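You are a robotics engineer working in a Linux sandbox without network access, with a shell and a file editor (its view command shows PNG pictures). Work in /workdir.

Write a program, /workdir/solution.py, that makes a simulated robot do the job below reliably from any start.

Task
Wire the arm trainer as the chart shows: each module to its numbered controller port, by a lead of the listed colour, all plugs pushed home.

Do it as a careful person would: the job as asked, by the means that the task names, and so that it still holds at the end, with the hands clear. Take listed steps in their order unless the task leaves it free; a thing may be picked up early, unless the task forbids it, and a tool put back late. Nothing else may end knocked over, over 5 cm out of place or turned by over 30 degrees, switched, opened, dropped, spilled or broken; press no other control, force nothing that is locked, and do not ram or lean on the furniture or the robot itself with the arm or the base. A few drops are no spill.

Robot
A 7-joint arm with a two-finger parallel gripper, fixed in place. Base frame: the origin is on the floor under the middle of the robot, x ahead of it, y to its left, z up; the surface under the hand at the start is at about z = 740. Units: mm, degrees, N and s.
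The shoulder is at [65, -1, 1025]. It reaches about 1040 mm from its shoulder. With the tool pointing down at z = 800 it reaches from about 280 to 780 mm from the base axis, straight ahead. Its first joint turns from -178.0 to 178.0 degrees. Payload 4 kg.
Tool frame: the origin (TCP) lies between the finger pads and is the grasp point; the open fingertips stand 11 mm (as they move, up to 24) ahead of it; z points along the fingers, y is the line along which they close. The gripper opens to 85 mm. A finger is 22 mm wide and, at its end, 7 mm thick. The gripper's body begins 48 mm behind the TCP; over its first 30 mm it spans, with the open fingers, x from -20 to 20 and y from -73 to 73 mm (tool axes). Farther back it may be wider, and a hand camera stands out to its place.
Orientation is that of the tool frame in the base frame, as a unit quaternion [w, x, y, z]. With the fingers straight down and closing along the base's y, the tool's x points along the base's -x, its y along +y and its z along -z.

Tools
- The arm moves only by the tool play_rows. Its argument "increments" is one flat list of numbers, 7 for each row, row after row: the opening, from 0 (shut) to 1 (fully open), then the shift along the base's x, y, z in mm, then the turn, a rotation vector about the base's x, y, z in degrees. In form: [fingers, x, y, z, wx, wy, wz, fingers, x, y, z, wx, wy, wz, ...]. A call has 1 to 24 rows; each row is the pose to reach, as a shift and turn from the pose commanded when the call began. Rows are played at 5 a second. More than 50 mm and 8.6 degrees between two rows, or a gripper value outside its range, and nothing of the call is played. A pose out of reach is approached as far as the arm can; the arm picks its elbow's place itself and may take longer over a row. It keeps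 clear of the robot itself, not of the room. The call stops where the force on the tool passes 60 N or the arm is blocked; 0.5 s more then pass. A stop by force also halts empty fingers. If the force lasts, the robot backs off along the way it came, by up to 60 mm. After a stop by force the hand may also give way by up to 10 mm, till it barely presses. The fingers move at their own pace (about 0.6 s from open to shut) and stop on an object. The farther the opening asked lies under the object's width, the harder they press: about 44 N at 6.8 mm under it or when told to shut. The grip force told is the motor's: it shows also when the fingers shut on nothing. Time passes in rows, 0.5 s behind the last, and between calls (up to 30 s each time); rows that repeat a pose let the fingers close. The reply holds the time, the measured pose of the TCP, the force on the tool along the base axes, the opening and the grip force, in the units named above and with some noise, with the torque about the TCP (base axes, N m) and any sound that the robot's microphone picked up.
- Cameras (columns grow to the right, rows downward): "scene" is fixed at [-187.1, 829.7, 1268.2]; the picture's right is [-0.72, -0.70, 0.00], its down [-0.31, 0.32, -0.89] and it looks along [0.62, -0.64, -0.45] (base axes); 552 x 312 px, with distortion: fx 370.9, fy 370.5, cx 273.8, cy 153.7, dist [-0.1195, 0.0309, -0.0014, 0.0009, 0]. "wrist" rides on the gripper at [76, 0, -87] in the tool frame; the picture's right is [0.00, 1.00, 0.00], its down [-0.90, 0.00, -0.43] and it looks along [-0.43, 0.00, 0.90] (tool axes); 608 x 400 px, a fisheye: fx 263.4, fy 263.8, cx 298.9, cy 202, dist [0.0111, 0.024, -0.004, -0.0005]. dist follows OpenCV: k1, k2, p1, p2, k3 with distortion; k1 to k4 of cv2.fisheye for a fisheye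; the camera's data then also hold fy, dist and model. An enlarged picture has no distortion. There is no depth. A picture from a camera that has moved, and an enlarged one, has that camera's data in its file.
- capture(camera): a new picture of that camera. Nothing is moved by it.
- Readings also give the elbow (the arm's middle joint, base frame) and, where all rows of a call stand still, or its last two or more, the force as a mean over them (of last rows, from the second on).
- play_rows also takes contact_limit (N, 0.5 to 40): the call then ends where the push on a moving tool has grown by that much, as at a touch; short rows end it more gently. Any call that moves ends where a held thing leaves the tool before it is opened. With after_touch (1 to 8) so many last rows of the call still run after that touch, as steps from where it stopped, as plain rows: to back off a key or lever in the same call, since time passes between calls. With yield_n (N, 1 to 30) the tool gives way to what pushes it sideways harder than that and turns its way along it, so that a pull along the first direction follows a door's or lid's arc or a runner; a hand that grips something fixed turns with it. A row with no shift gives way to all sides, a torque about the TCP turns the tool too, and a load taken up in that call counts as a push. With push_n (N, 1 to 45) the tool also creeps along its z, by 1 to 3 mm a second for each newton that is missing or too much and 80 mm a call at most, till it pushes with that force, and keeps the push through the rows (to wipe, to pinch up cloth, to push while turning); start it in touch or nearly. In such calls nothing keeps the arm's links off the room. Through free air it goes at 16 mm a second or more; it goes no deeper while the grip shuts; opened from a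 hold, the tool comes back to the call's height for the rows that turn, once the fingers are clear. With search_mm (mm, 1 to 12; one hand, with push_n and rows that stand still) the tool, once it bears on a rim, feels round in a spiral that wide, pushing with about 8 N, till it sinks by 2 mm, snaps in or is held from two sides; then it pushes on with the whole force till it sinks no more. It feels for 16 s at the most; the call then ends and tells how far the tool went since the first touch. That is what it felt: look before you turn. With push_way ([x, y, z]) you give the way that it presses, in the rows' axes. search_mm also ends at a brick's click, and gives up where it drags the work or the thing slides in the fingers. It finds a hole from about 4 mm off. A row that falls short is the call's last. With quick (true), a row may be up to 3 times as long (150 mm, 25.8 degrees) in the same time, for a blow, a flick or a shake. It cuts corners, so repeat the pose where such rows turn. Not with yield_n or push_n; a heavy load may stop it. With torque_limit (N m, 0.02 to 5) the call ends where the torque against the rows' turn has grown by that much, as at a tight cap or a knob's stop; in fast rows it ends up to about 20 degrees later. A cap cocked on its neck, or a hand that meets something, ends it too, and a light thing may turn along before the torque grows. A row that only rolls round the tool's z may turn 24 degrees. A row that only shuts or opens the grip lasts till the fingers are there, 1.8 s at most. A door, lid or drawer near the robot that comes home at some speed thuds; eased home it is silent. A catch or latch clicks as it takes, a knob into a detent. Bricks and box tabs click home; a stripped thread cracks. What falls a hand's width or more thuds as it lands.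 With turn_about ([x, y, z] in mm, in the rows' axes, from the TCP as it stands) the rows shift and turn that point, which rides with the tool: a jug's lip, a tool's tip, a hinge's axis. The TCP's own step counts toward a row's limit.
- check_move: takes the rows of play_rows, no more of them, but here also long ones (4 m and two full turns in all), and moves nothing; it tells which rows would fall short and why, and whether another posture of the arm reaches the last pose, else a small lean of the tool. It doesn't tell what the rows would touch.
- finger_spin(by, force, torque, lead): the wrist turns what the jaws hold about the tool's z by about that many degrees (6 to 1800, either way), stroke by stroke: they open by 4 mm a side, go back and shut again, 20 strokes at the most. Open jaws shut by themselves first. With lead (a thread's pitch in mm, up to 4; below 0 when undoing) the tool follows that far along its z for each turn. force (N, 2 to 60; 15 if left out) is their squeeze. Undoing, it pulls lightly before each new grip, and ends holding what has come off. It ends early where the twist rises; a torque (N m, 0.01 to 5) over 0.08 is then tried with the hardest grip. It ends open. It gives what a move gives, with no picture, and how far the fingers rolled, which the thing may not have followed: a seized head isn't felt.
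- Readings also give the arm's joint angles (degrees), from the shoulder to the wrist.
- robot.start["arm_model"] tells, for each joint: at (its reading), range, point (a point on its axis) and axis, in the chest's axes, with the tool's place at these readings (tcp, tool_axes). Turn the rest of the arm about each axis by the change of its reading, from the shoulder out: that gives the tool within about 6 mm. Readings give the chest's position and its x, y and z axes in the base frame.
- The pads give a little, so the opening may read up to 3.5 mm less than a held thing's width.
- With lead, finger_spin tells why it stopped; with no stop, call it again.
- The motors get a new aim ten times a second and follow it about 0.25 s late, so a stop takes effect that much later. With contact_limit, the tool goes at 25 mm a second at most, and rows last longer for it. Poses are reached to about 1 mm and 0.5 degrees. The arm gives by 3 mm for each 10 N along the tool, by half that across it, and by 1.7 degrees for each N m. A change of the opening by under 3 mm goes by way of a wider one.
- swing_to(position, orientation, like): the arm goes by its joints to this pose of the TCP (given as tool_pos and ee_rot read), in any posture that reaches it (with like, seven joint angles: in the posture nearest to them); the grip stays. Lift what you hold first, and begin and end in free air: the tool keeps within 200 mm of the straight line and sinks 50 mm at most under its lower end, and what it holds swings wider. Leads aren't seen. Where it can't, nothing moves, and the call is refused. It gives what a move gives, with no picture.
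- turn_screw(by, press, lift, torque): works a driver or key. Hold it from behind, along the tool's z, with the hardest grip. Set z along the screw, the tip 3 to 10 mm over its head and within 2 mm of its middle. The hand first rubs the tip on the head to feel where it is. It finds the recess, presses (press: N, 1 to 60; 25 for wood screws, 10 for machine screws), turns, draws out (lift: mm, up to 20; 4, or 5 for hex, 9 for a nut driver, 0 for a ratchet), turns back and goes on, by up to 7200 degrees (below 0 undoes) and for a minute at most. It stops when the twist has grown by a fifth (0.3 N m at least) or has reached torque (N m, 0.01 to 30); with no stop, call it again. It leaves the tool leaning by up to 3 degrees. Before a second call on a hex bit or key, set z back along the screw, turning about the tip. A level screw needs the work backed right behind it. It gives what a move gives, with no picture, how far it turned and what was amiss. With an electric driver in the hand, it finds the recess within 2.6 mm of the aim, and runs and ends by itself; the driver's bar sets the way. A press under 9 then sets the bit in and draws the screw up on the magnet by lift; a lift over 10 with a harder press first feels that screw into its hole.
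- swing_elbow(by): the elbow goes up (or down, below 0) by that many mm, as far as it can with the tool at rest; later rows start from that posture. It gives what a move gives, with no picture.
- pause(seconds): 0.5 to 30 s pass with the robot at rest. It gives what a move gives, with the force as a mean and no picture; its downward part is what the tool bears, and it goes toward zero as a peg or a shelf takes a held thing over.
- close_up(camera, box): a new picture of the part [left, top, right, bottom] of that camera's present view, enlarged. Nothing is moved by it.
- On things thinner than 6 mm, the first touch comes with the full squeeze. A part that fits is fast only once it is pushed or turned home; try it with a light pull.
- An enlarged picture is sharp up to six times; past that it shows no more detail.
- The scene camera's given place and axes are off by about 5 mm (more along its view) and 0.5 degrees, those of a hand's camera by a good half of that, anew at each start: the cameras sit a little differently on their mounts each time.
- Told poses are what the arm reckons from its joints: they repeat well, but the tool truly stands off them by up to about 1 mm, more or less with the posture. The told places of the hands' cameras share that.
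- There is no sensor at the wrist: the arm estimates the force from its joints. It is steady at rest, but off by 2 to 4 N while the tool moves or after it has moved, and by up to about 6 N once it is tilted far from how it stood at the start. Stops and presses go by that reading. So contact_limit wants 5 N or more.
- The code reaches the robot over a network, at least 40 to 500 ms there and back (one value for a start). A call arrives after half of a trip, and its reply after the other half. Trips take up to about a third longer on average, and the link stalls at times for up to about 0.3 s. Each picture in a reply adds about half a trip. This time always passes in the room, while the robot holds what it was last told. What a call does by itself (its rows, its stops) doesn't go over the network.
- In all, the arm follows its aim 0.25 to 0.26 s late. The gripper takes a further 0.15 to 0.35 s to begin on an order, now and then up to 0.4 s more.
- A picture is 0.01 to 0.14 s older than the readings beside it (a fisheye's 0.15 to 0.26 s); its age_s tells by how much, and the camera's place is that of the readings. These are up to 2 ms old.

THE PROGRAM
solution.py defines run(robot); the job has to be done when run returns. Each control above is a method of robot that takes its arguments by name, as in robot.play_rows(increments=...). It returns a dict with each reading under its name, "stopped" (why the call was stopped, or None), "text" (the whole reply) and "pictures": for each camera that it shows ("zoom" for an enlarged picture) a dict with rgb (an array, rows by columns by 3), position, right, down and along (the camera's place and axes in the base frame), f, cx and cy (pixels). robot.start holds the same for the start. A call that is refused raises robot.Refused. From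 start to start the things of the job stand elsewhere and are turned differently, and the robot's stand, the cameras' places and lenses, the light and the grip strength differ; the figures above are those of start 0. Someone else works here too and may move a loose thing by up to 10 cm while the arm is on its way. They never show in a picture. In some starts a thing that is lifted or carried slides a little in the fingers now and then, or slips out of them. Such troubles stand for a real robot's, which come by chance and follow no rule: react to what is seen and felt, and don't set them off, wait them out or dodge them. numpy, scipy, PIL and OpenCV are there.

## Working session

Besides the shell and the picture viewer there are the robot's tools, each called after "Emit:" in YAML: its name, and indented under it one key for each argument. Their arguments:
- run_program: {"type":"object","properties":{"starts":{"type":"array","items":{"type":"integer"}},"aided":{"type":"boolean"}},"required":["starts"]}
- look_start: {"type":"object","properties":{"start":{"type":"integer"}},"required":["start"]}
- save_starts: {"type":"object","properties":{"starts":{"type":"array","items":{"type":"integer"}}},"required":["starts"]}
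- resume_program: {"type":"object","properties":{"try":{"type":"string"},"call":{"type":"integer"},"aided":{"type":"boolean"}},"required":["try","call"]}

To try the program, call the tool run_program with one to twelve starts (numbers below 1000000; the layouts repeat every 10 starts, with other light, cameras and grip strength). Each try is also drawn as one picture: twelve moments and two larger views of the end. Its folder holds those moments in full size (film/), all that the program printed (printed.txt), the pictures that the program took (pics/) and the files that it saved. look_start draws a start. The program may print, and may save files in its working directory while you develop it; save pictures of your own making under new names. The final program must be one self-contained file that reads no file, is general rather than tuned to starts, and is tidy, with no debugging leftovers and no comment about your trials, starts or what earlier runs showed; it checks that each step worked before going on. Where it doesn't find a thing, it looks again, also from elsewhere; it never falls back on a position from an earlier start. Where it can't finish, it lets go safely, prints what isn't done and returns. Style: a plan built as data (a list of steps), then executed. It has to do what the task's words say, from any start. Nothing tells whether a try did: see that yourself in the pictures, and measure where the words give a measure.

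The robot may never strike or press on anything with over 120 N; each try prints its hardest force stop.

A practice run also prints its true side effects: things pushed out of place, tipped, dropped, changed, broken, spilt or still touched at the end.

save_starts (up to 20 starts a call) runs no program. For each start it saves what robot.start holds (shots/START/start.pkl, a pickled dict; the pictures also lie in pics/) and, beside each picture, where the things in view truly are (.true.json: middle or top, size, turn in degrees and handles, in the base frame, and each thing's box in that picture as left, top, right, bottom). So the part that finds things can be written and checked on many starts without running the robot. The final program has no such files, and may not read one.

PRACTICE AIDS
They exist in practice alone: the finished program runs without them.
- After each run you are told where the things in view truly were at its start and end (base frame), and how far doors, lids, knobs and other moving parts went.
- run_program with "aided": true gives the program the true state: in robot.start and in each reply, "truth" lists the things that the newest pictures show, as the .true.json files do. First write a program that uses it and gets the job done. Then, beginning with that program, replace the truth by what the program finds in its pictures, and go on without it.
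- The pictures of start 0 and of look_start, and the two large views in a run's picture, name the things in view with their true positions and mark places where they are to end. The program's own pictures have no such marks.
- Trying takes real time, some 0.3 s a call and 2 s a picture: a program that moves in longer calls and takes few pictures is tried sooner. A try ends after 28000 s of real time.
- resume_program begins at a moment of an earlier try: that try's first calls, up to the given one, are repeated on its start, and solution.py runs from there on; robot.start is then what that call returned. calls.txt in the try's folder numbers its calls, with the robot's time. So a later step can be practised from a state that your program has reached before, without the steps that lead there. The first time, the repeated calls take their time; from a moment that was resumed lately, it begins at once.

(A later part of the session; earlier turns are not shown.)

```bash
cd /workdir && cat src/d_work.py
```

```text
# ---------------------------------------------------------------------------- the work

Grasps = namedtuple("Grasps", "tool opening cost upright")


def possible_grasps():
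    """The tool's poses in the frame of a lying plug.

    Only those from behind at a low slant let the plug be stood upright; the others serve to move it.
    """
    skews = (0, -12, 12, -24, 24, -34, 34)
    side, lean, skew = np.vstack([grid((0,), (60, 55, 50, 45), skews[:5]),
                                  grid((0,), (-25, -12, 0, 12, 25, 35), skews),
                                  grid((180,), (-25, -12, 0, 12, 25, 35, 45, 55), skews)]).T
    upright = (side == 0) & (lean >= 45)
    axes = attitude(side + skew, lean)
    back = np.where(upright, 5.0, 0.0)          # the pads bear on the rear half of the body
    ahead = np.where(upright, 13.2 - PAD * np.cos(np.radians(lean)), 10 * np.sin(np.radians(lean)))
    tips = (heading(side + skew) * ahead[:, None] - np.outer(back, [1, 0, 0])
            + np.outer(PAD * abs(np.sin(np.radians(lean))) + 1 - BODY[2], UP))
    cost = np.where(upright, (lean - 56) ** 2 / 20, 55 + abs(lean) / 10 + side / 20) + skew ** 2 / 70
    return Grasps(frame(axes, tips - FINGERTIP * axes[..., 2]), AJAR + 0.35 * abs(skew), cost, upright)


GRASPS = possible_grasps()
OUTLINE = np.vstack([grid((-12, -4, 4, 12), (-6, 6), (3,)), [BOOT, 0.7 * TIP, TIP]])     # points of a plug
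HOOKS = np.array([[82.0, 0.0, -95.0], [-54.0, 0.0, -100.0]])    # what stands out from the hand: its camera and a stub
SIDES = np.arange(0, 360, 10)


def peek_pose(tool):
    """Where the hand stands, a little back from a grasp, to have a close look at the plug."""
    tilt, spin = tilt_and_spin(tool)
    axes = turn(tilt * 40 / np.maximum(norm(tilt, axis=-1, keepdims=True), 40)) @ attitude(spin, 0)
    return frame(axes, apply(tool, FINGERTIP * UP) - (FINGERTIP + 70) * axes[..., 2] + 10 * UP)


def squared(grip):
    """How a plug sits in the tool once the pads have squared it."""
    pin, side = unit(grip[..., :3, 0] * [1, 0, 1]), np.sign(grip[..., 1:2, 1]) * ASIDE
    return frame(np.stack([pin, side, np.cross(pin, side)], -1), place(grip) * [1, 0, 1])


def standing(hole, side):
    """A plug with its tip at the hole and the face that lay on top toward the bearing `side`."""
    return frame(euler("ZY", side, 90), hole + TIP[0] * UP)


def drawn_length(plug, way):
    """How far along a way a held plug's cable reaches when it is drawn out by a plug's weight."""
    return CABLE - 2 * BEND * (1 - np.sqrt(np.clip(1 - plug[..., :3, 0] @ way, 0, 2) / 2))[..., None]


class Wirer:
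    """Carries out the steps of a plan."""

    def __init__(self, arm, bench, plan):
        self.arm, self.bench = arm, bench
        self.ends = {step: np.array(step.ends) for step in plan}    # where its plugs were last; loose ones first
        self.colour = self.grip = None      # of the held plug; grip is its pose in the tool
        self.tether = None                  # where the other end of the held lead is
        self.anchor = None                  # and its socket, if it is seated
        self.source = None                  # where the held plug lay, if its lead has been left as it was since
        self.heights = {}                   # socket: how high its plug was seen to stand, from the reckoned home
        self.rises = defaultdict(list)      # socket: how much higher than most its plug stood, each time it went in
        self.tools = {}                     # socket: the tool's pose, on the deck, that seated its plug
        self.tried = []                     # where grasps have failed
        self.used = []                      # where plugs of the present lead were laid, and whether by hand
        self.patience = 110                 # how often a plug may yet be taken up

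    # ------------------------------------------------------------------------ room to move

    def clearance(self, tool):
        """How far the hand stays from the nearest thing."""
        return self.bench.solid.gap(apply(tool, np.vstack([points for points, _, _ in hand_parts(AJAR)]))).min(-1)

    def crowding(self, tool, opening=AJAR):
        """The cost of a pose for want of room; a tight one is a last resort."""
        cost = 0
        for points, tight, ample in hand_parts(opening):
            gap = self.bench.solid.gap(apply(tool, points)).min(-1)
            cost += np.minimum(shortfall(gap, tight, ample), 60 + 15 * (tight - gap).clip(0)) + UNFIT * (gap < tight - 3)
        return cost

    def snagging(self, tools):
        """The cost of poses in which the hand could get under an arching cable."""
        hooks = apply(tools, HOOKS)
        height = hooks[..., 2] - self.bench.deck[2, 3]
        columns = hooks.reshape(-1, 1, 3) + np.outer((5, 20, 35, 50), UP)
        gaps = self.bench.top.sample(columns, self.arch_gaps).min(1).reshape(height.shape)
        return 45 * (np.clip((35 - gaps) / 20, 0, 1) * np.clip((135 - height) / 30, 0, 1) * (height > 20)).max(-1)

    def burden(self, tool, opening=AJAR):
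        """The cost of a pose, to the arm and for want of room."""
        return self.arm.strain(tool) + self.crowding(tool, opening)

    def travel(self, goal, rise):
        """Goes up, over and down to a pose, high enough to clear everything."""
        for height in range(rise, rise + 200, 20):
            over = shifted(goal, height * UP)
            up = shifted(self.arm.pose, max(0, over[2, 3] - self.arm.pose[2, 3]) * UP)
            if self.clearance(self.arm.path(up, over)).min() > 33:
                break
        self.arm.move(up, over, goal)

    def rise_clear(self):
        """Raises the open hand out from among the cables; if one has caught on it, backs off the way that it pulls."""
        arm = self.arm
        start = arm.pose
        for swerve in (0, 60, -60, 120, -120, 180):
            before = np.array(arm.reply["force"])
            if not arm.rise(max(self.bench.deck[2, 3] + 180 - arm.pose[2, 3], 5)):
                return
            pull = unit((arm.reply["force"] - before) * [1, 1, 0])
            dbg("HOOKED", place(arm.pose), arm.reply["force"], before)  #D
            arm.move(frame(start[:3, :3], [*place(arm.pose)[:2], start[2, 3]]), start)
            arm.feel(euler("Z", swerve) @ (45 * pull), step=5, limit=5)
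        raise Trouble("a cable has caught on the hand")

    def lift(self):
        """Lifts the held plug a little; if something holds the hand back, the plug is left where it was."""
        start = self.arm.pose
        if self.arm.rise(60):
            self.arm.move(start)
            self.grip = None
            raise Trouble("a cable has caught on the hand")

    def map_room(self, lead):
        """Maps how far the ground round each place is level and bare but for this lead, and where cables arch."""
        bench = self.bench
        cables, clutter, arches = np.zeros((3, *bench.top.rgb.shape[:2]), np.uint8)
        for colour, mask in bench.masks.items():
            mask, strands = morph(mask, cv2.MORPH_OPEN, 1), bench.strands[colour]
            others = mask & ~np.isin(strands, [plug.strand for plug in lead if plug.colour == colour])
            cables |= mask
            clutter |= others
            arches |= others & np.isin(strands, [bench.strand_at(colour, apply(bench.deck, place(plug.pose)))
                                                 for plug in bench.seated.values() if plug.colour == colour])
        self.arch_gaps, self.cable_gaps = [
            cv2.distanceTransform(1 - mask, cv2.DIST_L2, 5) / bench.top.scale(place(bench.deck))
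            for mask in (arches, cables)]
        heights = bench.solid.heights
        cells = bench.solid.corner + Relief.STEP * np.dstack(np.indices(heights.shape)[::-1])
        points = np.dstack([cells, heights])
        bare = ((bench.top.sample(points, morph(clutter, cv2.MORPH_DILATE, 2)) == 0)
                & (morph(heights, cv2.MORPH_GRADIENT, 1) == 0)
                & (heights == bench.ground.heights) & (heights > TABLE_Z))
        self.room = Relief.STEP * cv2.distanceTransform(bare.astype(np.uint8), cv2.DIST_L2, 5)
        points = points[::6, ::6][self.room[::6, ::6] > 8]
        self.spots = frame(euler("Z", np.arange(0, 360, 15)), points[:, None] + BODY[2] * UP).reshape(-1, 4, 4)

    def want_of_room(self, spots, ample):
        """The cost of spots for being narrow; from a ledge on the trainer a plug would fall between its parts."""
        room = self.bench.solid.at(apply(spots, np.outer((-24, -8, 8, 20), AHEAD)), self.room).min(-1)
        return 3 * shortfall(room, 6, ample) + 60 * (room < 0.45 * ample) * (spots[:, 2, 3] > self.bench.deck[2, 3])

    def best_spot(self, cost, by_hand):
        """The index of the spot that costs least, with the grasp from behind that is to follow, and that cost.

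        by_hand: the held plug is put there, else the hanging one.
        """
        if not len(cost):
            raise Trouble("there is no room to lay a plug")
        cost = cost + self.want_of_room(self.spots, 24 if by_hand else 38)
        cost += sum(15 * (level_distance(place(self.spots), point) < 40) for point, how in self.used if how == by_hand)
        keep = np.argsort(cost)[:2000]
        straight = np.flatnonzero(GRASPS.upright & (GRASPS.opening == AJAR))[1::2]
        cost = cost[keep] + np.minimum(UNFIT / 2, (self.burden(self.spots[keep, None] @ GRASPS.tool[straight])
                                                   + GRASPS.cost[straight]).min(1))
        if by_hand:
            cost += self.burden(self.spots[keep] @ inv(self.grip))
        return keep[cost.argmin()], cost.min()

    def tether_costs(self, anchor):
        """The cost of each spot for a plug whose cable comes from an anchor.

        Slack would push the plug about, and on its way up from the mat it would loop round the modules.
        """
        bend = apply(self.spots, 2.5 * BOOT)
        route = 2.5 * norm(BOOT) + level_distance(bend, anchor)
        slant = wrap(bearing(bend - anchor) - bearing(self.spots[:, :3, 0]))
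        slack = np.maximum(228 - level_distance(place(self.spots), anchor), 0)
        harmless = np.where(self.spots[:, 2, 3] > self.bench.deck[2, 3], 22, 7)
        return shortfall(-route, -252, -238) + (slack / harmless) ** 2 + (slant / 20) ** 2

    def find_lane(self):
        """Poses for the held plug and the hanging one, between which the lead lies about straight."""
        angle, length = grid(range(-40, 41, 10), (200, 235, 265, 290)).T
        tails = frame(euler("Z", 180 + angle), length[:, None] * heading(180 + angle))
        room = self.bench.solid.at(apply(self.spots, place(tails)), self.room)
        between = self.bench.solid.at(apply(self.spots, place(tails) / 2), self.room)
        cost = 2 * shortfall(room, 6, 36) + 4 * (between < 6) + (angle / 15) ** 2 + ((290 - length) / 28) ** 2
        on_trainer = self.spots[:, 2, 3] > self.bench.deck[2, 3]
        index, total = self.best_spot(cost.min(1) + 15 * on_trainer, by_hand=True)
        tail = self.spots[index] @ tails[cost[index].argmin()]
        tail[2, 3] = self.bench.solid.at(place(tail)) + BODY[2]
        dbg("lane", total)  #D
        return self.spots[index], tail

    # ------------------------------------------------------------------------ picking up and laying down

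    def grasp_costs(self, plug, pose):
        """The cost of each way to grip a plug that lies at this pose."""
        tools = pose @ GRASPS.tool
        cost = (GRASPS.cost + self.prospects + self.snagging(tools)
                + 0.3 * self.burden(self.arm.within_reach(peek_pose(tools)))
                + [self.burden(tool, opening) for tool, opening in zip(tools, GRASPS.opening)])
        others = np.reshape([apply(other.pose, OUTLINE) for other in self.bench.loose if other is not plug], (-1, 3))
        x, y, z = np.moveaxis(apply(inv(tools), others), -1, 0)
        width = GRASPS.opening[:, None] / 2 + 8 + np.clip(FINGERTIP - z - 3, 0, 7)
        cost += 70 * ((abs(x) < PAD + 2) & (abs(y) < width) & (z < FINGERTIP + 2)).any(1)
        return cost + sum(25 * (norm(place(tools) - point, axis=1) < 8) for point in self.tried)

    def grasp_cost(self, plug):
        return self.grasp_costs(plug, plug.pose).min() + 200 * max(0, 0.85 - plug.agreement)

    def look_closely(self, plug):
        """A picture of a lying plug, and its pose; it may be propped up, or lie higher than it seemed."""
        middle = place(plug.pose)
        view = self.arm.photo(middle + grid((-34, 34), (-34, 34), (0,)))
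        clues = Clues(view, self.bench.gains, middle)
        flat = np.diag([3, 3, 0]), (0, 0, 8)
        free = np.array([2.5 * AHEAD, 2.5 * ASIDE, 8 * unit(middle - place(self.bench.top.pose))]), (22, 15, 10)
        pose, agreement = clues.confirm(plug.pose, plug.colour, flat, free)
        if agreement < 0.9:
            pose, agreement = max((pose, agreement), clues.confirm(plug.pose @ REVERSED, plug.colour, flat, free),
                                  key=lambda fit: fit[1])
        if agreement < 0.7:
            raise Trouble(f"the {plug.colour} plug isn't where it was")
        lowest = min(self.bench.ground.at(place(pose)) + BODY[2], middle[2])
        middle = view.on_level(view.project(place(pose)), max(pose[2, 3], lowest))
        return view, frame(euler("ZY", bearing(pose[:3, 0]), -np.degrees(np.arcsin(pose[2, 0]))), middle)

    def cable_at(self, view, plug_pose, points):
        """Which of the points have a cable in front of them in a picture of a plug."""
        colours = sum(colour_masks(view.rgb, self.bench.gains).values())
        cables = view.cover(morph(colours, cv2.MORPH_OPEN, view.scale(place(plug_pose))), plug_pose, BODY + 1.5, 0)
        return view.sample(points, cables) > 0

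    def pick(self, plug):
        """Grips a plug and lifts it a little; tells whether it can be stood upright in this grip."""
        arm = self.arm
        choice = self.grasp_costs(plug, plug.pose).argmin()
        arm.asked = GRASPS.opening[choice]
        self.travel(peek_pose(plug.pose @ GRASPS.tool[choice]), 40)
        view, pose = self.look_closely(plug)
        costs = self.grasp_costs(plug, pose)
        costs[choice] -= 3
        changed, choice = costs.argmin() != choice, costs.argmin()
        tool, opening = pose @ GRASPS.tool[choice], GRASPS.opening[choice]
        dbg("pick", plug.colour, apply(inv(self.bench.deck), place(pose)), "head", wrap(bearing(pose[:3, 0]) - bearing(self.bench.deck[:3, 0])), "grasp", choice, costs[choice], arm.strain(tool), self.crowding(tool, opening), "pitch", -np.degrees(np.arcsin(pose[2, 0])))  #D
        if self.burden(tool, opening) >= UNFIT:
            raise Trouble(f"the fingers can't get at the {plug.colour} plug")
        self.tried.append(place(tool))
        footprint = apply(tool, raster((-PAD - 2, PAD + 2, -opening / 2 - 8, opening / 2 + 8), 1) + FINGERTIP * UP)
        footprint[..., 2] = pose[2, 3] - 4
        over_cable = self.cable_at(view, pose, footprint).sum() > 12
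< truncated lines 259-524 >
...  #D
            if not PIN - 6 < self.depth(hole) < PIN + 4:
                break
        self.arm.nudge((aimed - self.depth(hole)) * UP, 2)
        dbg("relaxed", self.depth(hole))  #D
        if not snapped and self.depth(hole) > (PIN + 4 if seen else PIN - 0.5):
            self.draw_out(hole)
            raise Trouble("the socket isn't where it was")
        return snapped

    def leave(self, socket, side):
        """Lets go of the pushed plug and has a look at it; tells whether it is home, and else grips it again."""
        arm, bench = self.arm, self.bench
        hole, tool = bench.socket(socket), arm.pose
        home, felt = standing(hole - PIN * UP, side), PIN - self.depth(hole)
        self.grip = None
        arm.fingers(AJAR)
        arm.feel(-45 * tool[:3, 2], step=5, limit=5)
        view = arm.photo(hole + grid((-26, 26), (-26, 26), (-14, 45)))
        pose, agreement = Clues(view, bench.gains, place(home)).fit(
            shifted(home, UP), self.colour, np.diag([0.7, 0.7, 1.5]), (5, 1, 1), effort=30)
        if agreement > 0.75:
            self.heights[socket] = pose[2, 3] - home[2, 3]
        rise = pose[2, 3] - home[2, 3] - np.median([-0.3, *self.heights.values()])
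        dbg("height", socket, rise, agreement, "felt", felt)  #D
        if agreement <= (0.6 if rise > 1.3 else 0.75):      # other plugs hide it
            rise = felt - 0.5
        self.rises[socket].append(rise)
        self.tools[socket], pose = inv(bench.deck) @ shifted(np.array([tool, home]), max(rise, 0) * UP)
        bench.seated[socket] = bench.plugged[socket] = Plug(self.colour, pose)
        if self.is_home(socket) or len(self.rises[socket]) > 5:
            return True
        dbg("PROUD", socket)  #D
        self.take_hold(socket)
        return False

    def is_home(self, socket):
        """Whether the plug in a socket was seen to be all the way in; a doubt that repeats counts for less."""
        rises = self.rises[socket]
        return socket in self.bench.seated and rises[-1] < (0.8 if len(rises) < 4 else 1.2)

    def take_hold(self, socket):
        """Grips a seated plug as it was put in; the open hand stands behind that pose."""
        arm, bench = self.arm, self.bench
        tool, plug = bench.deck @ self.tools[socket], bench.seated[socket]
        arm.move(shifted(tool, -25 * tool[:3, 2]))
        if arm.feel(place(tool) - place(arm.pose), step=4):
            raise Trouble("the fingers landed on something")
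        self.close_on(plug.colour, bench.deck @ plug.pose)
        del bench.seated[socket], bench.plugged[socket]

    def draw_out(self, hole):
        """Draws the held plug straight up till its pin is free."""
        for _ in range(3):
            if self.depth(hole) > -3:
                self.arm.feel((self.depth(hole) + 6) * UP, step=3, limit=25)
        if self.depth(hole) > -1:
            raise Trouble("the plug sticks in the socket")

    def unplug(self, socket):
        """Takes a seated plug out again and lifts it a little."""
        tool = self.bench.deck @ self.tools[socket]
        dbg("UNPLUG", socket)  #D
        self.arm.asked = AJAR
        self.travel(shifted(tool, -45 * tool[:3, 2]), 90)
        self.take_hold(socket)
        self.tether = self.bench.socket(socket)
        self.draw_out(self.tether)
        self.bench.map_relief()
        self.lift()
        self.check_grip(self.photo_of_held(), 1.5)

    # ------------------------------------------------------------------------ one lead

    def open_sockets(self, step):
        return [socket for socket in step.sockets if socket not in self.bench.seated]

    def loose_ends(self, step):
        """The loose plugs of this step's lead; each plug belongs to the lead that was last nearest."""
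        plugs = [plug for plug in self.bench.loose if plug.colour == step.colour]
        wanted = [(other, k) for other in self.ends if other.colour == step.colour
                  for k in range(len(self.open_sockets(other)))]
        doubt = np.reshape([np.sqrt(level_distance(place(plug.pose), self.ends[other][k]))
                            + 60 * max(0, 0.85 - plug.agreement) for other, k in wanted for plug in plugs],
                           (len(wanted), len(plugs)))
        found = []
        for row, column in zip(*linear_sum_assignment(doubt)):
            other, k = wanted[row]
            self.ends[other][k] = place(plugs[column].pose)
            found += [plugs[column]] * (other == step)
        return found

    def weigh_grips(self, step):
        """Works out how much worse than the best each grip from behind will do at the step's sockets."""
        grips = squared(inv(GRASPS.tool[GRASPS.upright]))[:, None]
        costs = np.min([(self.side_costs(socket, grips) + self.slack_costs(socket)).min(-1)
                        for socket in self.open_sockets(step)], 0)
        self.prospects = np.zeros(len(GRASPS.cost))
        self.prospects[GRASPS.upright] = np.minimum(0.7 * (costs - costs.min()), 70)

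    def advance(self, step, afresh):
        """Does the next thing for a lead: seats one of its plugs, or lays it where that can be done.

        afresh: a plug that is already seated is taken out, to lift the lead from where it can't be got at.
        """
        bench = self.bench
        self.anchor = next((socket for socket in step.sockets if socket in bench.seated), None)
        lead = self.loose_ends(step)
        self.map_room(lead)
        self.weigh_grips(step)
        lead.sort(key=self.grasp_cost)
        if self.anchor is not None and (afresh or lead and self.grasp_cost(lead[0]) >= UNFIT):
            self.unplug(self.anchor)
            self.anchor, upright, mates = None, True, lead
        elif lead:
            mates = lead[1:]
            self.tether = place(lead[-1].pose) if self.anchor is None else bench.socket(self.anchor)
            upright = self.pick(lead[0])
        else:
            raise Trouble(f"no {step.colour} plug is to be seen")
        if self.anchor is not None:
            self.finish(step, upright)
        else:
            tip = apply(mates[0].pose, 0.6 * TIP) if mates else self.tether
            if not (upright and self.begin(step, tip)):
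                self.lay_out(step, tip)

    def begin(self, step, tip):
        """Lays the free plug within reach of a socket and seats the held one there, if that can be done."""
        options, points = [], place(self.spots)
        for first, second in (step.sockets, step.sockets[::-1]):
            hole = self.bench.socket(first)
            sides, seating = self.best_side(first, points)
            # A cable that has to bend round from the far side draws the laid plug toward the socket.
            drag = np.clip(abs(wrap(sides - bearing(hole - points))) - 45, 0, 90)
            dragged = shifted(self.spots, drag[:, None] * unit(hole - points))
            index, cost = self.best_spot(self.tether_costs(hole) + 0.7 * seating + drag / 10
                                         + np.minimum(self.want_of_room(dragged, 38), 60) * np.minimum(drag / 20, 1),
                                         by_hand=False)
            later = min(self.best_side(second, hole)[1], 200)
            dbg("option", SOCKETS[first], "spot", apply(inv(self.bench.deck), points[index]), cost, "side", wrap(sides[index] - bearing(self.bench.deck[:3, 0])), "drag", drag[index], "seating", seating[index], later)  #D
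            if seating[index] < UNFIT:
                options.append((cost + 0.7 * later, first, self.spots[index], sides[index]))
        if not options:
            return False
        _, socket, spot, side = min(options, key=lambda option: option[0])
        self.ends[step][:] = place(spot), self.bench.socket(socket)
        self.lay(tip, spot, self.over(self.bench.socket(socket), side, 0))
        self.insert(socket, side)
        return True

    def finish(self, step, upright):
        """Seats the lead's second plug, or else puts it where it can be gripped for that."""
        socket, = self.open_sockets(step)
        side, cost = self.best_side(socket, self.tether)
        if upright and cost < UNFIT:
            self.ends[step][0] = self.bench.socket(socket)
            self.arch_to(self.over(self.bench.socket(socket), side, 14))
            self.insert(socket, side)
        else:
            self.ends[step][0] = place(self.set_aside())

    def set_aside(self):
        """Puts the held plug down where it is best gripped anew, and tells where that is."""
        spot = self.spots[self.best_spot(0.5 * self.tether_costs(self.tether), by_hand=True)[0]]
        self.arch_to(spot @ inv(self.grip))
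        self.put_down(spot)
        return spot

    def lay_out(self, step, tip):
        """Lays the whole lead down so that the held plug can be gripped anew from behind."""
        head, tail = self.find_lane()
        self.ends[step][:] = place(tail), place(head)
        self.lay(tip, tail, head @ inv(self.grip))
        self.put_down(head)

    def let_go(self):
        """Frees the hand after trouble and raises it; a plug that it holds is put down first."""
        arm = self.arm
        if self.grip is not None and arm.holds():
            try:
                if arm.feel(30 * UP, step=5, limit=10) and "robot" not in arm.reply["stopped"]:
                    raise Trouble("the lead is caught")
                if self.source is None:
                    self.set_aside()
                else:
                    self.put_down(self.source)
            except Trouble as trouble:
                dbg("TROUBLE in letting go", trouble)  #D
                for _ in range(4):
                    drop = self.clearance(arm.pose)
                    if drop < 12 or arm.feel(min(drop - 8, 110) * -UP, step=5):
                        break
        self.grip = None
        arm.fingers(AJAR)
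        self.rise_clear()

    def connect(self, step):
        """Works at a step till both of its plugs are seen to sit, or it has gone wrong too often."""
        self.used, stalled, deck = [], 0, self.bench.deck
        for _ in range(12):
            left = self.open_sockets(step)
            dbg_round(self)  #D
            if not left or self.patience <= 0:
                return
            self.patience -= 1
            caught = stalled and level_distance(place(self.bench.deck), place(deck)) > 12      # it dragged the trainer
            deck = self.bench.deck
            try:
                self.advance(step, afresh=caught or stalled % 5 == 4)
                self.bench.look()
            except Trouble as trouble:
                dbg_trouble(self, trouble)  #D
                with suppress(Trouble):
                    self.let_go()
                with suppress(Trouble):
                    self.bench.look((0, 0, -130, 130)[stalled % 4])
            stalled = stalled + 1 if self.open_sockets(step) == left else 0


# ---------------------------------------------------------------------------- the plan

Step = namedtuple("Step", "title colour sockets ends")
Lead = namedtuple("Lead", "awkwardness colour ends points")


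def find_leads(bench):
    """The leads on the mat; first those with a plug that is easily gripped from behind as it lies."""
    plugs, leads = sorted(bench.loose, key=lambda plug: -plug.agreement), []
    while plugs and plugs[0].agreement > 0.78:
        first = plugs.pop(0)
        gaps = [norm(place(plug.pose) - place(first.pose)) if plug.colour == first.colour else np.inf for plug in plugs]
        poses = np.array([first.pose, (plugs.pop(np.argmin(gaps)) if min(gaps, default=np.inf) < CABLE else first).pose])
        awkwardness = min((bench.arm.strain(poses[:, None] @ GRASPS.tool) + GRASPS.cost).min() / 30, 1)
        leads.append(Lead(awkwardness, first.colour, tuple(map(tuple, place(poses))),
                          apply(inv(bench.deck) @ poses, np.outer(range(-150, 30, 20), AHEAD)).reshape(-1, 3)))
    return sorted(leads, key=lambda lead: lead.awkwardness)


def make_plan(bench, wiring):
    """One step for each row of the chart, with a lead for it, in an order that leaves room for the later ones."""
    leads = find_leads(bench)
    unseen = Counter(colour for colour, *_ in wiring) - Counter(lead.colour for lead in leads)
    leads += [Lead(1, colour, (tuple(place(bench.deck)),) * 2, np.zeros((1, 3))) for colour in unseen.elements()]
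    ends = SOCKETS[[sockets for _, *sockets in wiring]]

    # A lead hinders a later one by lying over its sockets, or by taking up the controller's top,
    # where the spare plug of a connection far from the mat has to be laid.
    runs = np.linspace(ends[:, 0], ends[:, 1], 30, axis=1)
    gaps = norm(runs[:, None, :, None] - ends[None, :, None], axis=-1).min((2, 3))
    inner = np.clip((PLATE[1] - abs(ends[..., 0]).max(1) - 100) / 100, 0, 1)
    hindrance = np.exp(-(gaps / 25) ** 2) + inner

    # Other spare plugs are laid on the mat, where leads must have made room.
    spots = (ends[:, :, None] + 230 * heading(np.arange(0, 360, 5))).reshape(len(ends), -1, 3)
    on_mat = (abs(abs(spots[..., 0]) - 345) < 65) & (abs(spots[..., 1]) < MAT[3] - 30)
    room = [np.array([cdist(points[usable], lead.points).min(1) for lead in leads])
            for points, usable in zip(spots, on_mat)]

    @lru_cache(None)
    def order(rows, left):
        """The least cost of doing these rows with the leads that are left, and the pairs of both in turn."""
        options = []
        for row in rows:
            lead = min(k for k in left if leads[k].colour == wiring[row][0])
            cramped = 1 - min(room[row][list(left - {lead})].min(0, initial=70).max(initial=0) / 70, 1)
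            cost, rest = order(rows - {row}, left - {lead})
            cost += hindrance[row, list(rows - {row})].sum() + 4.5 * cramped + 0.1 * len(rows) * leads[lead].awkwardness
            options.append((cost, ((row, lead), *rest)))
        return min(options, default=(0, ()))

    return [Step(f"row {row + 1} of the chart ({leads[k].colour} lead)", leads[k].colour, wiring[row][1:], leads[k].ends)
            for row, k in order(frozenset(range(len(wiring))), frozenset(range(len(leads))))[1]]


def run(robot):
    arm = Arm(robot)
    try:
        bench = Bench(arm)
        wiring = bench.read_wiring()
        bench.look()
    except Trouble as trouble:
        print(f"Not done: nothing is wired, since {trouble}.")
        return
    plan = make_plan(bench, wiring)
    wirer = Wirer(arm, bench, plan)
    for step in 3 * plan:           # what failed, or came loose later, is taken up again
        if wirer.open_sockets(step): dbg("STEP", step.title, SOCKETS[list(step.sockets)], apply(inv(bench.deck), step.ends).round())  #D
        wirer.connect(step)
    for step in plan:
        if wirer.open_sockets(step):
            print(f"Not done: {step.title}.")
        elif not all(map(wirer.is_home, step.sockets)):
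            print(f"Not done: a plug of {step.title} isn't all the way in.")
```

```bash
cd /workdir && sed -n 255,530p src/d_work.py
```

```text
        footprint = apply(tool, raster((-PAD - 2, PAD + 2, -opening / 2 - 8, opening / 2 + 8), 1) + FINGERTIP * UP)
        footprint[..., 2] = pose[2, 3] - 4
        over_cable = self.cable_at(view, pose, footprint).sum() > 12
        if over_cable: dbg("OVER CABLE", int(self.cable_at(view, pose, footprint).sum()))  #D
        tool = shifted(tool, 3.4 * over_cable * UP)
        arm.asked = opening
        if changed:
            self.travel(shifted(tool, 16 * UP), 40)
        else:
            arm.move(shifted(tool, 35 * UP), shifted(tool, 16 * UP))
        if arm.feel(place(tool) - place(arm.pose), step=4):
            arm.nudge(1.5 * UP)
        if arm.pose[2, 3] - tool[2, 3] > 6:
            raise Trouble("the fingers landed on something")
        self.close_on(plug.colour, pose)
        if GRASPS.upright[choice] and not self.check_grip(self.photo_of_held(), 1.5):
            raise Trouble(f"the {plug.colour} plug isn't made out in the fingers")
        self.lift()
        self.tried.pop()
        self.source = pose
        return GRASPS.upright[choice]

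    def close_on(self, colour, pose):
        """Shuts the fingers on a plug, flat or across its edges; if they catch a cable too, once more a little higher."""
        arm, opening = self.arm, self.arm.asked

        def shut():
            arm.fingers(0)
            if abs(arm.reply["opening"] - 12) > 1.5: dbg("OPENING", arm.reply["opening"])  #D
            return abs(arm.reply["opening"] - 2 * BODY[1]) < 1.5 or abs(arm.reply["opening"] - DIAGONAL) < 0.8

        if not shut():
            arm.fingers(opening)
            arm.nudge(3 * UP)
            if not shut():
                raise Trouble("the fingers didn't close on the plug alone")
        self.colour, self.grip, self.source = colour, squared(inv(arm.pose) @ pose), None

    def photo_of_held(self, *holes):
        """A picture of the held plug, of what lies just ahead of its pin, and of the hole that it is meant for."""
        points = apply(self.arm.pose @ self.grip, grid((-28, 64), (-26, 26), (-12, 12)))
        return self.arm.photo(np.vstack([points, *(hole + corners((-14, 14, -14, 14)) for hole in holes)]))

    def check_grip(self, view, doubt):
        """Finds how the plug sits in the fingers, since it may slide or turn; tells whether it was made out."""
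        pose = self.arm.pose @ self.grip
        axes = pose[:3, :3].T
        roll = 45 * (self.arm.reply["opening"] > DIAGONAL - 2)
        pose, agreement = Clues(view, self.bench.gains, place(pose), roll).confirm(
            pose, self.colour, (axes * [[doubt], [0.7], [0.3]], (0.7, 0.5 * doubt, 0.5)),
            (axes * [[4], [0.7], [3]], (0.7, 13, 0.5)))
        if agreement > 0.6:
            self.grip = inv(self.arm.pose) @ pose
        dbg("held tip", apply(self.grip, TIP), "angle", np.degrees(np.arctan2(self.grip[0, 0], self.grip[2, 0])), agreement)  #D
        dbg_grip(self)  #D
        return agreement > 0.6

    def hanging(self, axes, tip):
        """The tool's poses with these axes at which the lead's free plug hangs with its tip at a point."""
        plug = frame(axes) @ self.grip
        aside = BEND * np.sqrt(2 * np.clip(1 - plug[..., 2:3, 0], 0, 2)) * unit(np.cross(UP, plug[..., :3, 1]))
        return frame(axes, tip + (drawn_length(plug, -UP) + norm(TIP - BOOT)) * UP - aside - apply(plug, BOOT))

    def drawing(self, axes, spot):
        """The tool's poses with these axes at which the lead has just drawn its free plug to a spot."""
        plug, way = frame(axes) @ self.grip, unit(spot[:3, 0] - 0.7 * UP)
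        return frame(axes, apply(spot, BOOT) - (drawn_length(plug, way) - 6) * way - apply(plug, BOOT))

    def handiest(self, poses, like):
        """Of several series of poses (in columns), the one that the arm does best with its hand about as in `like`."""
        near = self.arm.within_reach(poses)
        cost = (self.arm.strain(near) + np.maximum(178 - self.arm.post_gap(near), 0) / 4
                + norm(place(near) - place(poses), axis=-1))
        cost = cost.max(0) + self.crowding(near[-1]) + norm(turn_between(like, poses[0]), axis=-1) / 8
        return near[:, cost.argmin()]

    def lay(self, tip_now, spot, then):
        """Lifts the lead till its other plug hangs free, and lays that one down at the spot.

        then is the tool's next pose; the less the hand turns till then, the better the plug stays put.
        """
        arm, ahead, self.source = self.arm, spot[:3, 0], None
        dbg("lay at", apply(inv(self.bench.deck), place(spot)), "head", wrap(bearing(spot[:3, 0]) - bearing(self.bench.deck[:3, 0])))  #D
        tip = apply(spot, TIP) - BODY[2] * UP + 12 * ahead
        high = self.bench.solid.at(np.linspace(tip_now, tip, 60)[:, None] + raster((-12, 13, -13, 12), 6).reshape(-1, 3)).max() + 45
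        high += 45 * (high > self.bench.deck[2, 3] + 45 + PLUG_HEIGHT - 1)       # cables arch over seated plugs
        axes = np.concatenate([[arm.pose[:3, :3], then[:3, :3]],
                               attitude(*grid(np.arange(0, 360, 10), (-35, -15, 0, 15, 30, 45, 60)).T)])
        slack, lifted = self.handiest(np.array([self.hanging(axes, point) for point in (
            tip_now - 45 * UP, [*tip_now[:2], high])]), arm.pose)
        arm.move(slack)
        arm.move(lifted, least=10)
        above = tip + 12 * (ahead + UP)
        over, low, leaning, laid = self.handiest(np.array([*(self.hanging(axes, point) for point in (
            [*above[:2], high], above, tip - 18 * ahead - 14 * UP)), self.drawing(axes, spot)]), then)
        dbg("lay turn", norm(turn_between(laid, then)), "high", high)  #D
        arm.glide(over)
        arm.move(low, least=6)
        arm.move(leaning, laid, least=7)
        self.tether = place(spot)
        self.used.append((place(spot), False))

    def put_down(self, spot):
        """Puts the held plug down at the spot."""
        tool = spot @ inv(self.grip)
        dbg("put at", apply(inv(self.bench.deck), place(spot)), "head", wrap(bearing(spot[:3, 0]) - bearing(self.bench.deck[:3, 0])))  #D
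        self.travel(shifted(tool, 14 * UP), 50)
        self.arm.feel(-13 * UP, step=4)
        self.arm.fingers(min((45, 35, AJAR), key=lambda opening: self.crowding(tool, opening) // 15))
        self.grip = None
        self.used.append((place(spot), True))
        self.rise_clear()

    # ------------------------------------------------------------------------ plugging in

    def over(self, point, side, height):
        """The tool's pose that holds the plug upright with its tip so high over a point."""
        return standing(point + height * UP, side) @ inv(self.grip)

    def side_costs(self, socket, grip):
        """The cost of bringing a plug in this grip to a socket, with the hand on each of the sides."""
        seated = standing(self.bench.socket(socket) - PIN * UP, SIDES) @ inv(grip)
        return np.maximum(self.burden(seated), self.arm.strain(shifted(seated, 80 * UP))) + self.snagging(seated)

    def slack_costs(self, socket):
        """The cost of each side for letting the slack of a finished lead hang over sockets that are still empty."""
        bench = self.bench
        if self.anchor is None:
            return 0
        start, end = bench.socket(socket), bench.socket(self.anchor)
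        slack, t = 0.85 * (CABLE - norm(end - start)), np.linspace(0.22, 0.78, 9)[:, None, None]
        far_side = -(bench.deck @ bench.seated[self.anchor].pose)[:3, 2]
        loops = ((1 - t) ** 2 * ((1 + 2 * t) * start - 3 * t * slack * heading(SIDES))
                 + t ** 2 * ((3 - 2 * t) * end + 3 * (1 - t) * slack * far_side))
        empty = bench.socket([k for k in range(len(SOCKETS)) if k != socket and k not in bench.seated])
        return 30 * np.exp(-(level_distance(loops[..., None, :], empty).min(0) / 30) ** 2).sum(-1)

    def best_side(self, socket, other_end, failed=()):
        """The bearing from which the hand best brings the held plug to a socket, and its cost.

        The cable leaves on the far side, which should be toward its other end;
        with much slack rather past that, or it would curl.
        """
        chord = self.bench.socket(socket) - other_end
        astray = abs(wrap(SIDES - bearing(chord)[..., None]))
        ideal = np.clip(160 - norm(chord, axis=-1, keepdims=True), 0, 45) * (self.anchor is not None)
        cost = (self.side_costs(socket, self.grip) + self.slack_costs(socket)
                + ((astray - ideal) / 30) ** 2 + 0.5 * np.clip(astray - 100, 0, 40)
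                + sum(40 * np.exp(-(wrap(SIDES - side) / 30) ** 2) for side in failed))
        return SIDES[cost.argmin(-1)], cost.min(-1)

    def arch_to(self, goal):
        """Takes the held plug to above a pose, all the way so high that its lead stays clear of the others."""
        poses = self.arm.path(self.arm.pose, goal)
        boots = apply(poses @ self.grip, BOOT) - self.tether - PLUG_HEIGHT * UP
        span = norm(boots[:, :2], axis=1)
        leash = np.clip(max(span[0], span[-1] + 15), 170, 205)
        rise = np.sqrt(np.maximum(leash ** 2 - span ** 2, 55 ** 2)) - boots[:, 2]
        poses = shifted(poses, np.maximum(rise, 30 - self.clearance(poses))[:, None] * UP)
        start, half = self.arm.pose, len(poses) // 2
        try:
            self.arm.move(*poses[:half + 1], contact_limit=15)      # a caught lead shows as it comes taut
        except Trouble:
            passed = norm(place(poses) - place(self.arm.pose), axis=1).argmin()
            self.arm.move(*poses[:passed][::-1], start)
            raise
        self.arm.move(*poses[half:])                                # briskly, to swing the slack ahead

    def depth(self, hole):
        return hole[2] - apply(self.arm.pose @ self.grip, TIP)[2]

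    def sweep_clear(self, view, hole, side):
        """Pushes a cable that lies at the hole aside with the pin; tells whether there was one."""
        points = hole + 2 * UP + raster((-10, 10, -10, 10), 0.5)
        covered = points[self.cable_at(view, self.arm.pose @ self.grip, points) & (level_distance(points, hole) < 10)]
        if len(covered) < 40:
            return False
        middle, before = covered.mean(0), self.arm.pose
        away = np.linalg.svd(covered - middle, full_matrices=False)[2][1]
        away *= np.sign(away @ (middle - hole) + 1e-6)
        start = hole + away * (away @ (middle - hole) - 8)
        dbg("SWEEP", len(covered), euler("Z", side).T @ (middle - hole), euler("Z", side).T @ away)  #D
        self.arm.move(self.over(start, side, 14), self.over(start, side, 5))
        self.arm.feel(-3.7 * UP)
        self.arm.feel(hole + 24 * away - start, step=4, limit=5)
        self.arm.feel(-8 * away, step=4, limit=8)
        self.arm.move(shifted(self.arm.pose, 13 * UP), before)
        return True

    def sight_hole(self, view, hole):
        """Where the hole is as this picture has it, and whether its ring shows at all."""
        sunk = hole - RING_DEPTH * UP
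        for ring in find_rings(view, frame(origin=sunk), (-18, 18, -18, 18), 0.6)[:1]:
            ray = unit(ring - place(view.pose))
            dbg("ring", (ring - sunk), "ray", ring + ray * (ray @ (sunk - ring)) - sunk)  #D
            return hole + (ring + ray * (ray @ (sunk - ring)) - sunk) * [1, 1, 0], True
        dbg("NO RING")  #D
        return hole, False

    def way_in(self, hole, side, tried):
        """Where the pin is best brought down: at the hole, or beside it if a cable hangs there.

        From above, the plug would trap such a cable under its shoulder; from the side it pushes it away.
        """
        radius, angle = grid((0, 12, 18, 24), range(0, 360, 30)).T
        points = hole + radius[:, None] * heading(angle)
        gaps = self.bench.top.sample(points[:, None] + np.outer(range(0, 61, 5), UP), self.cable_gaps).min(1)
        burden = self.burden(self.over(points, side, 3.5))
        cost = (radius / 3 + 2 * np.maximum(13 - gaps, 0) + np.maximum(burden - burden[0], 0) / 2
                + UNFIT * (self.bench.solid.gap(points + (PIN + 3) * UP) < 11)
                + sum(25 * np.exp(-(level_distance(points, point) / 15) ** 2) for point in tried))
        dbg("way in", euler("Z", side).T @ (points[cost.argmin()] - hole), "gap", gaps[0], gaps[cost.argmin()], "burden", burden[0], burden[cost.argmin()])  #D
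        return points[cost.argmin()]

    def insert(self, socket, side):
        """Puts the held plug into a socket, from another side if need be, and takes the hand away."""
        failed = []
        while not self.seat(socket, side):
            failed.append(side)
            side, cost = self.best_side(socket, self.tether, failed)
            if len(failed) > 2 or cost >= UNFIT:
                raise Trouble("the plug doesn't go in")
            self.lift()
            self.arch_to(self.over(self.bench.socket(socket), side, 14))
        self.rise_clear()

    def seat(self, socket, side):
        """Aims the pin at the hole, and round it if it misses, pushes and lets go; tells whether the plug is home."""
        arm, hole = self.arm, self.bench.socket(socket)
        offsets = [0 * AHEAD, *(2.1 * heading(np.array([180, -120, 60, 120, -60, 0])))]
        ways, blocked = [], 0       # times in a row that something was in the way
        dbg("insert", socket, SOCKETS[socket], "side", wrap(side - bearing(self.bench.deck[:3, 0])), "cost", self.side_costs(socket, self.grip)[side // 10], "snag", self.snagging(self.over(hole, side, -PIN)[None]))  #D
        for _ in range(9):
            if blocked or not ways:
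                ways.append(self.way_in(hole, side, ways))
                self.travel(self.over(ways[-1], side, 14), 45)
            else:
                arm.move(self.over(ways[-1], side, 5), self.over(ways[-1], side, 14))
            view = self.photo_of_held(hole)
            if blocked and self.sweep_clear(view, hole, side):
                view = self.photo_of_held(hole)
            self.check_grip(view, 0.7)
            if self.burden(self.over(hole, side, -PIN)) >= UNFIT:
                break
            aim, seen = self.sight_hole(view, hole)
            aim = aim + euler("Z", side) @ (offsets[0] + 0.5 * AHEAD)
            arm.move(self.over(ways[-1] + aim - hole, side, 2.5), self.over(aim, side, 2.5))
            arm.feel(-15 * UP, step=1.5)
            if 1.7 < self.depth(hole) < 4.5:        # on the hole's rim, from which the pin may slide in
                dbg("rim", self.depth(hole))  #D
                arm.feel(-9 * UP, step=1.5, limit=11)
            entered = self.depth(hole) > 4.5
            blocked = blocked + 1 if entered or self.depth(hole) < -1.5 else 0
            dbg("depth", self.depth(hole), "offset", tuple((offsets[0] + 0.5 * AHEAD)[:2].round(1).tolist()), "off", euler("Z", side).T @ (apply(arm.pose @ self.grip, TIP) - aim))  #D
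            if entered and self.push_home(hole, seen) and self.leave(socket, side):
                return True
            self.draw_out(hole)
            offsets = offsets if blocked else offsets[1:]
            if not offsets or blocked > 2:
                break
        return False

    def push_home(self, hole, seen):
        """Pushes the entered plug in as far as it goes; tells whether it snapped in."""
        aimed, snapped = self.depth(hole), False
        for target in (PIN + 9, PIN + 15):          # the arm gives way, so these set the force
            snapped |= "snap" in self.arm.nudge((aimed - target) * UP, 4)["text"]
            aimed = target
            dbg("push", snapped, self.depth(hole), self.arm.reply["force"])  #D
            if not PIN - 6 < self.depth(hole) < PIN + 4:
                break
        self.arm.nudge((aimed - self.depth(hole)) * UP, 2)
        dbg("relaxed", self.depth(hole))  #D
        if not snapped and self.depth(hole) > (PIN + 4 if seen else PIN - 0.5):
            self.draw_out(hole)
            raise Trouble("the socket isn't where it was")
```

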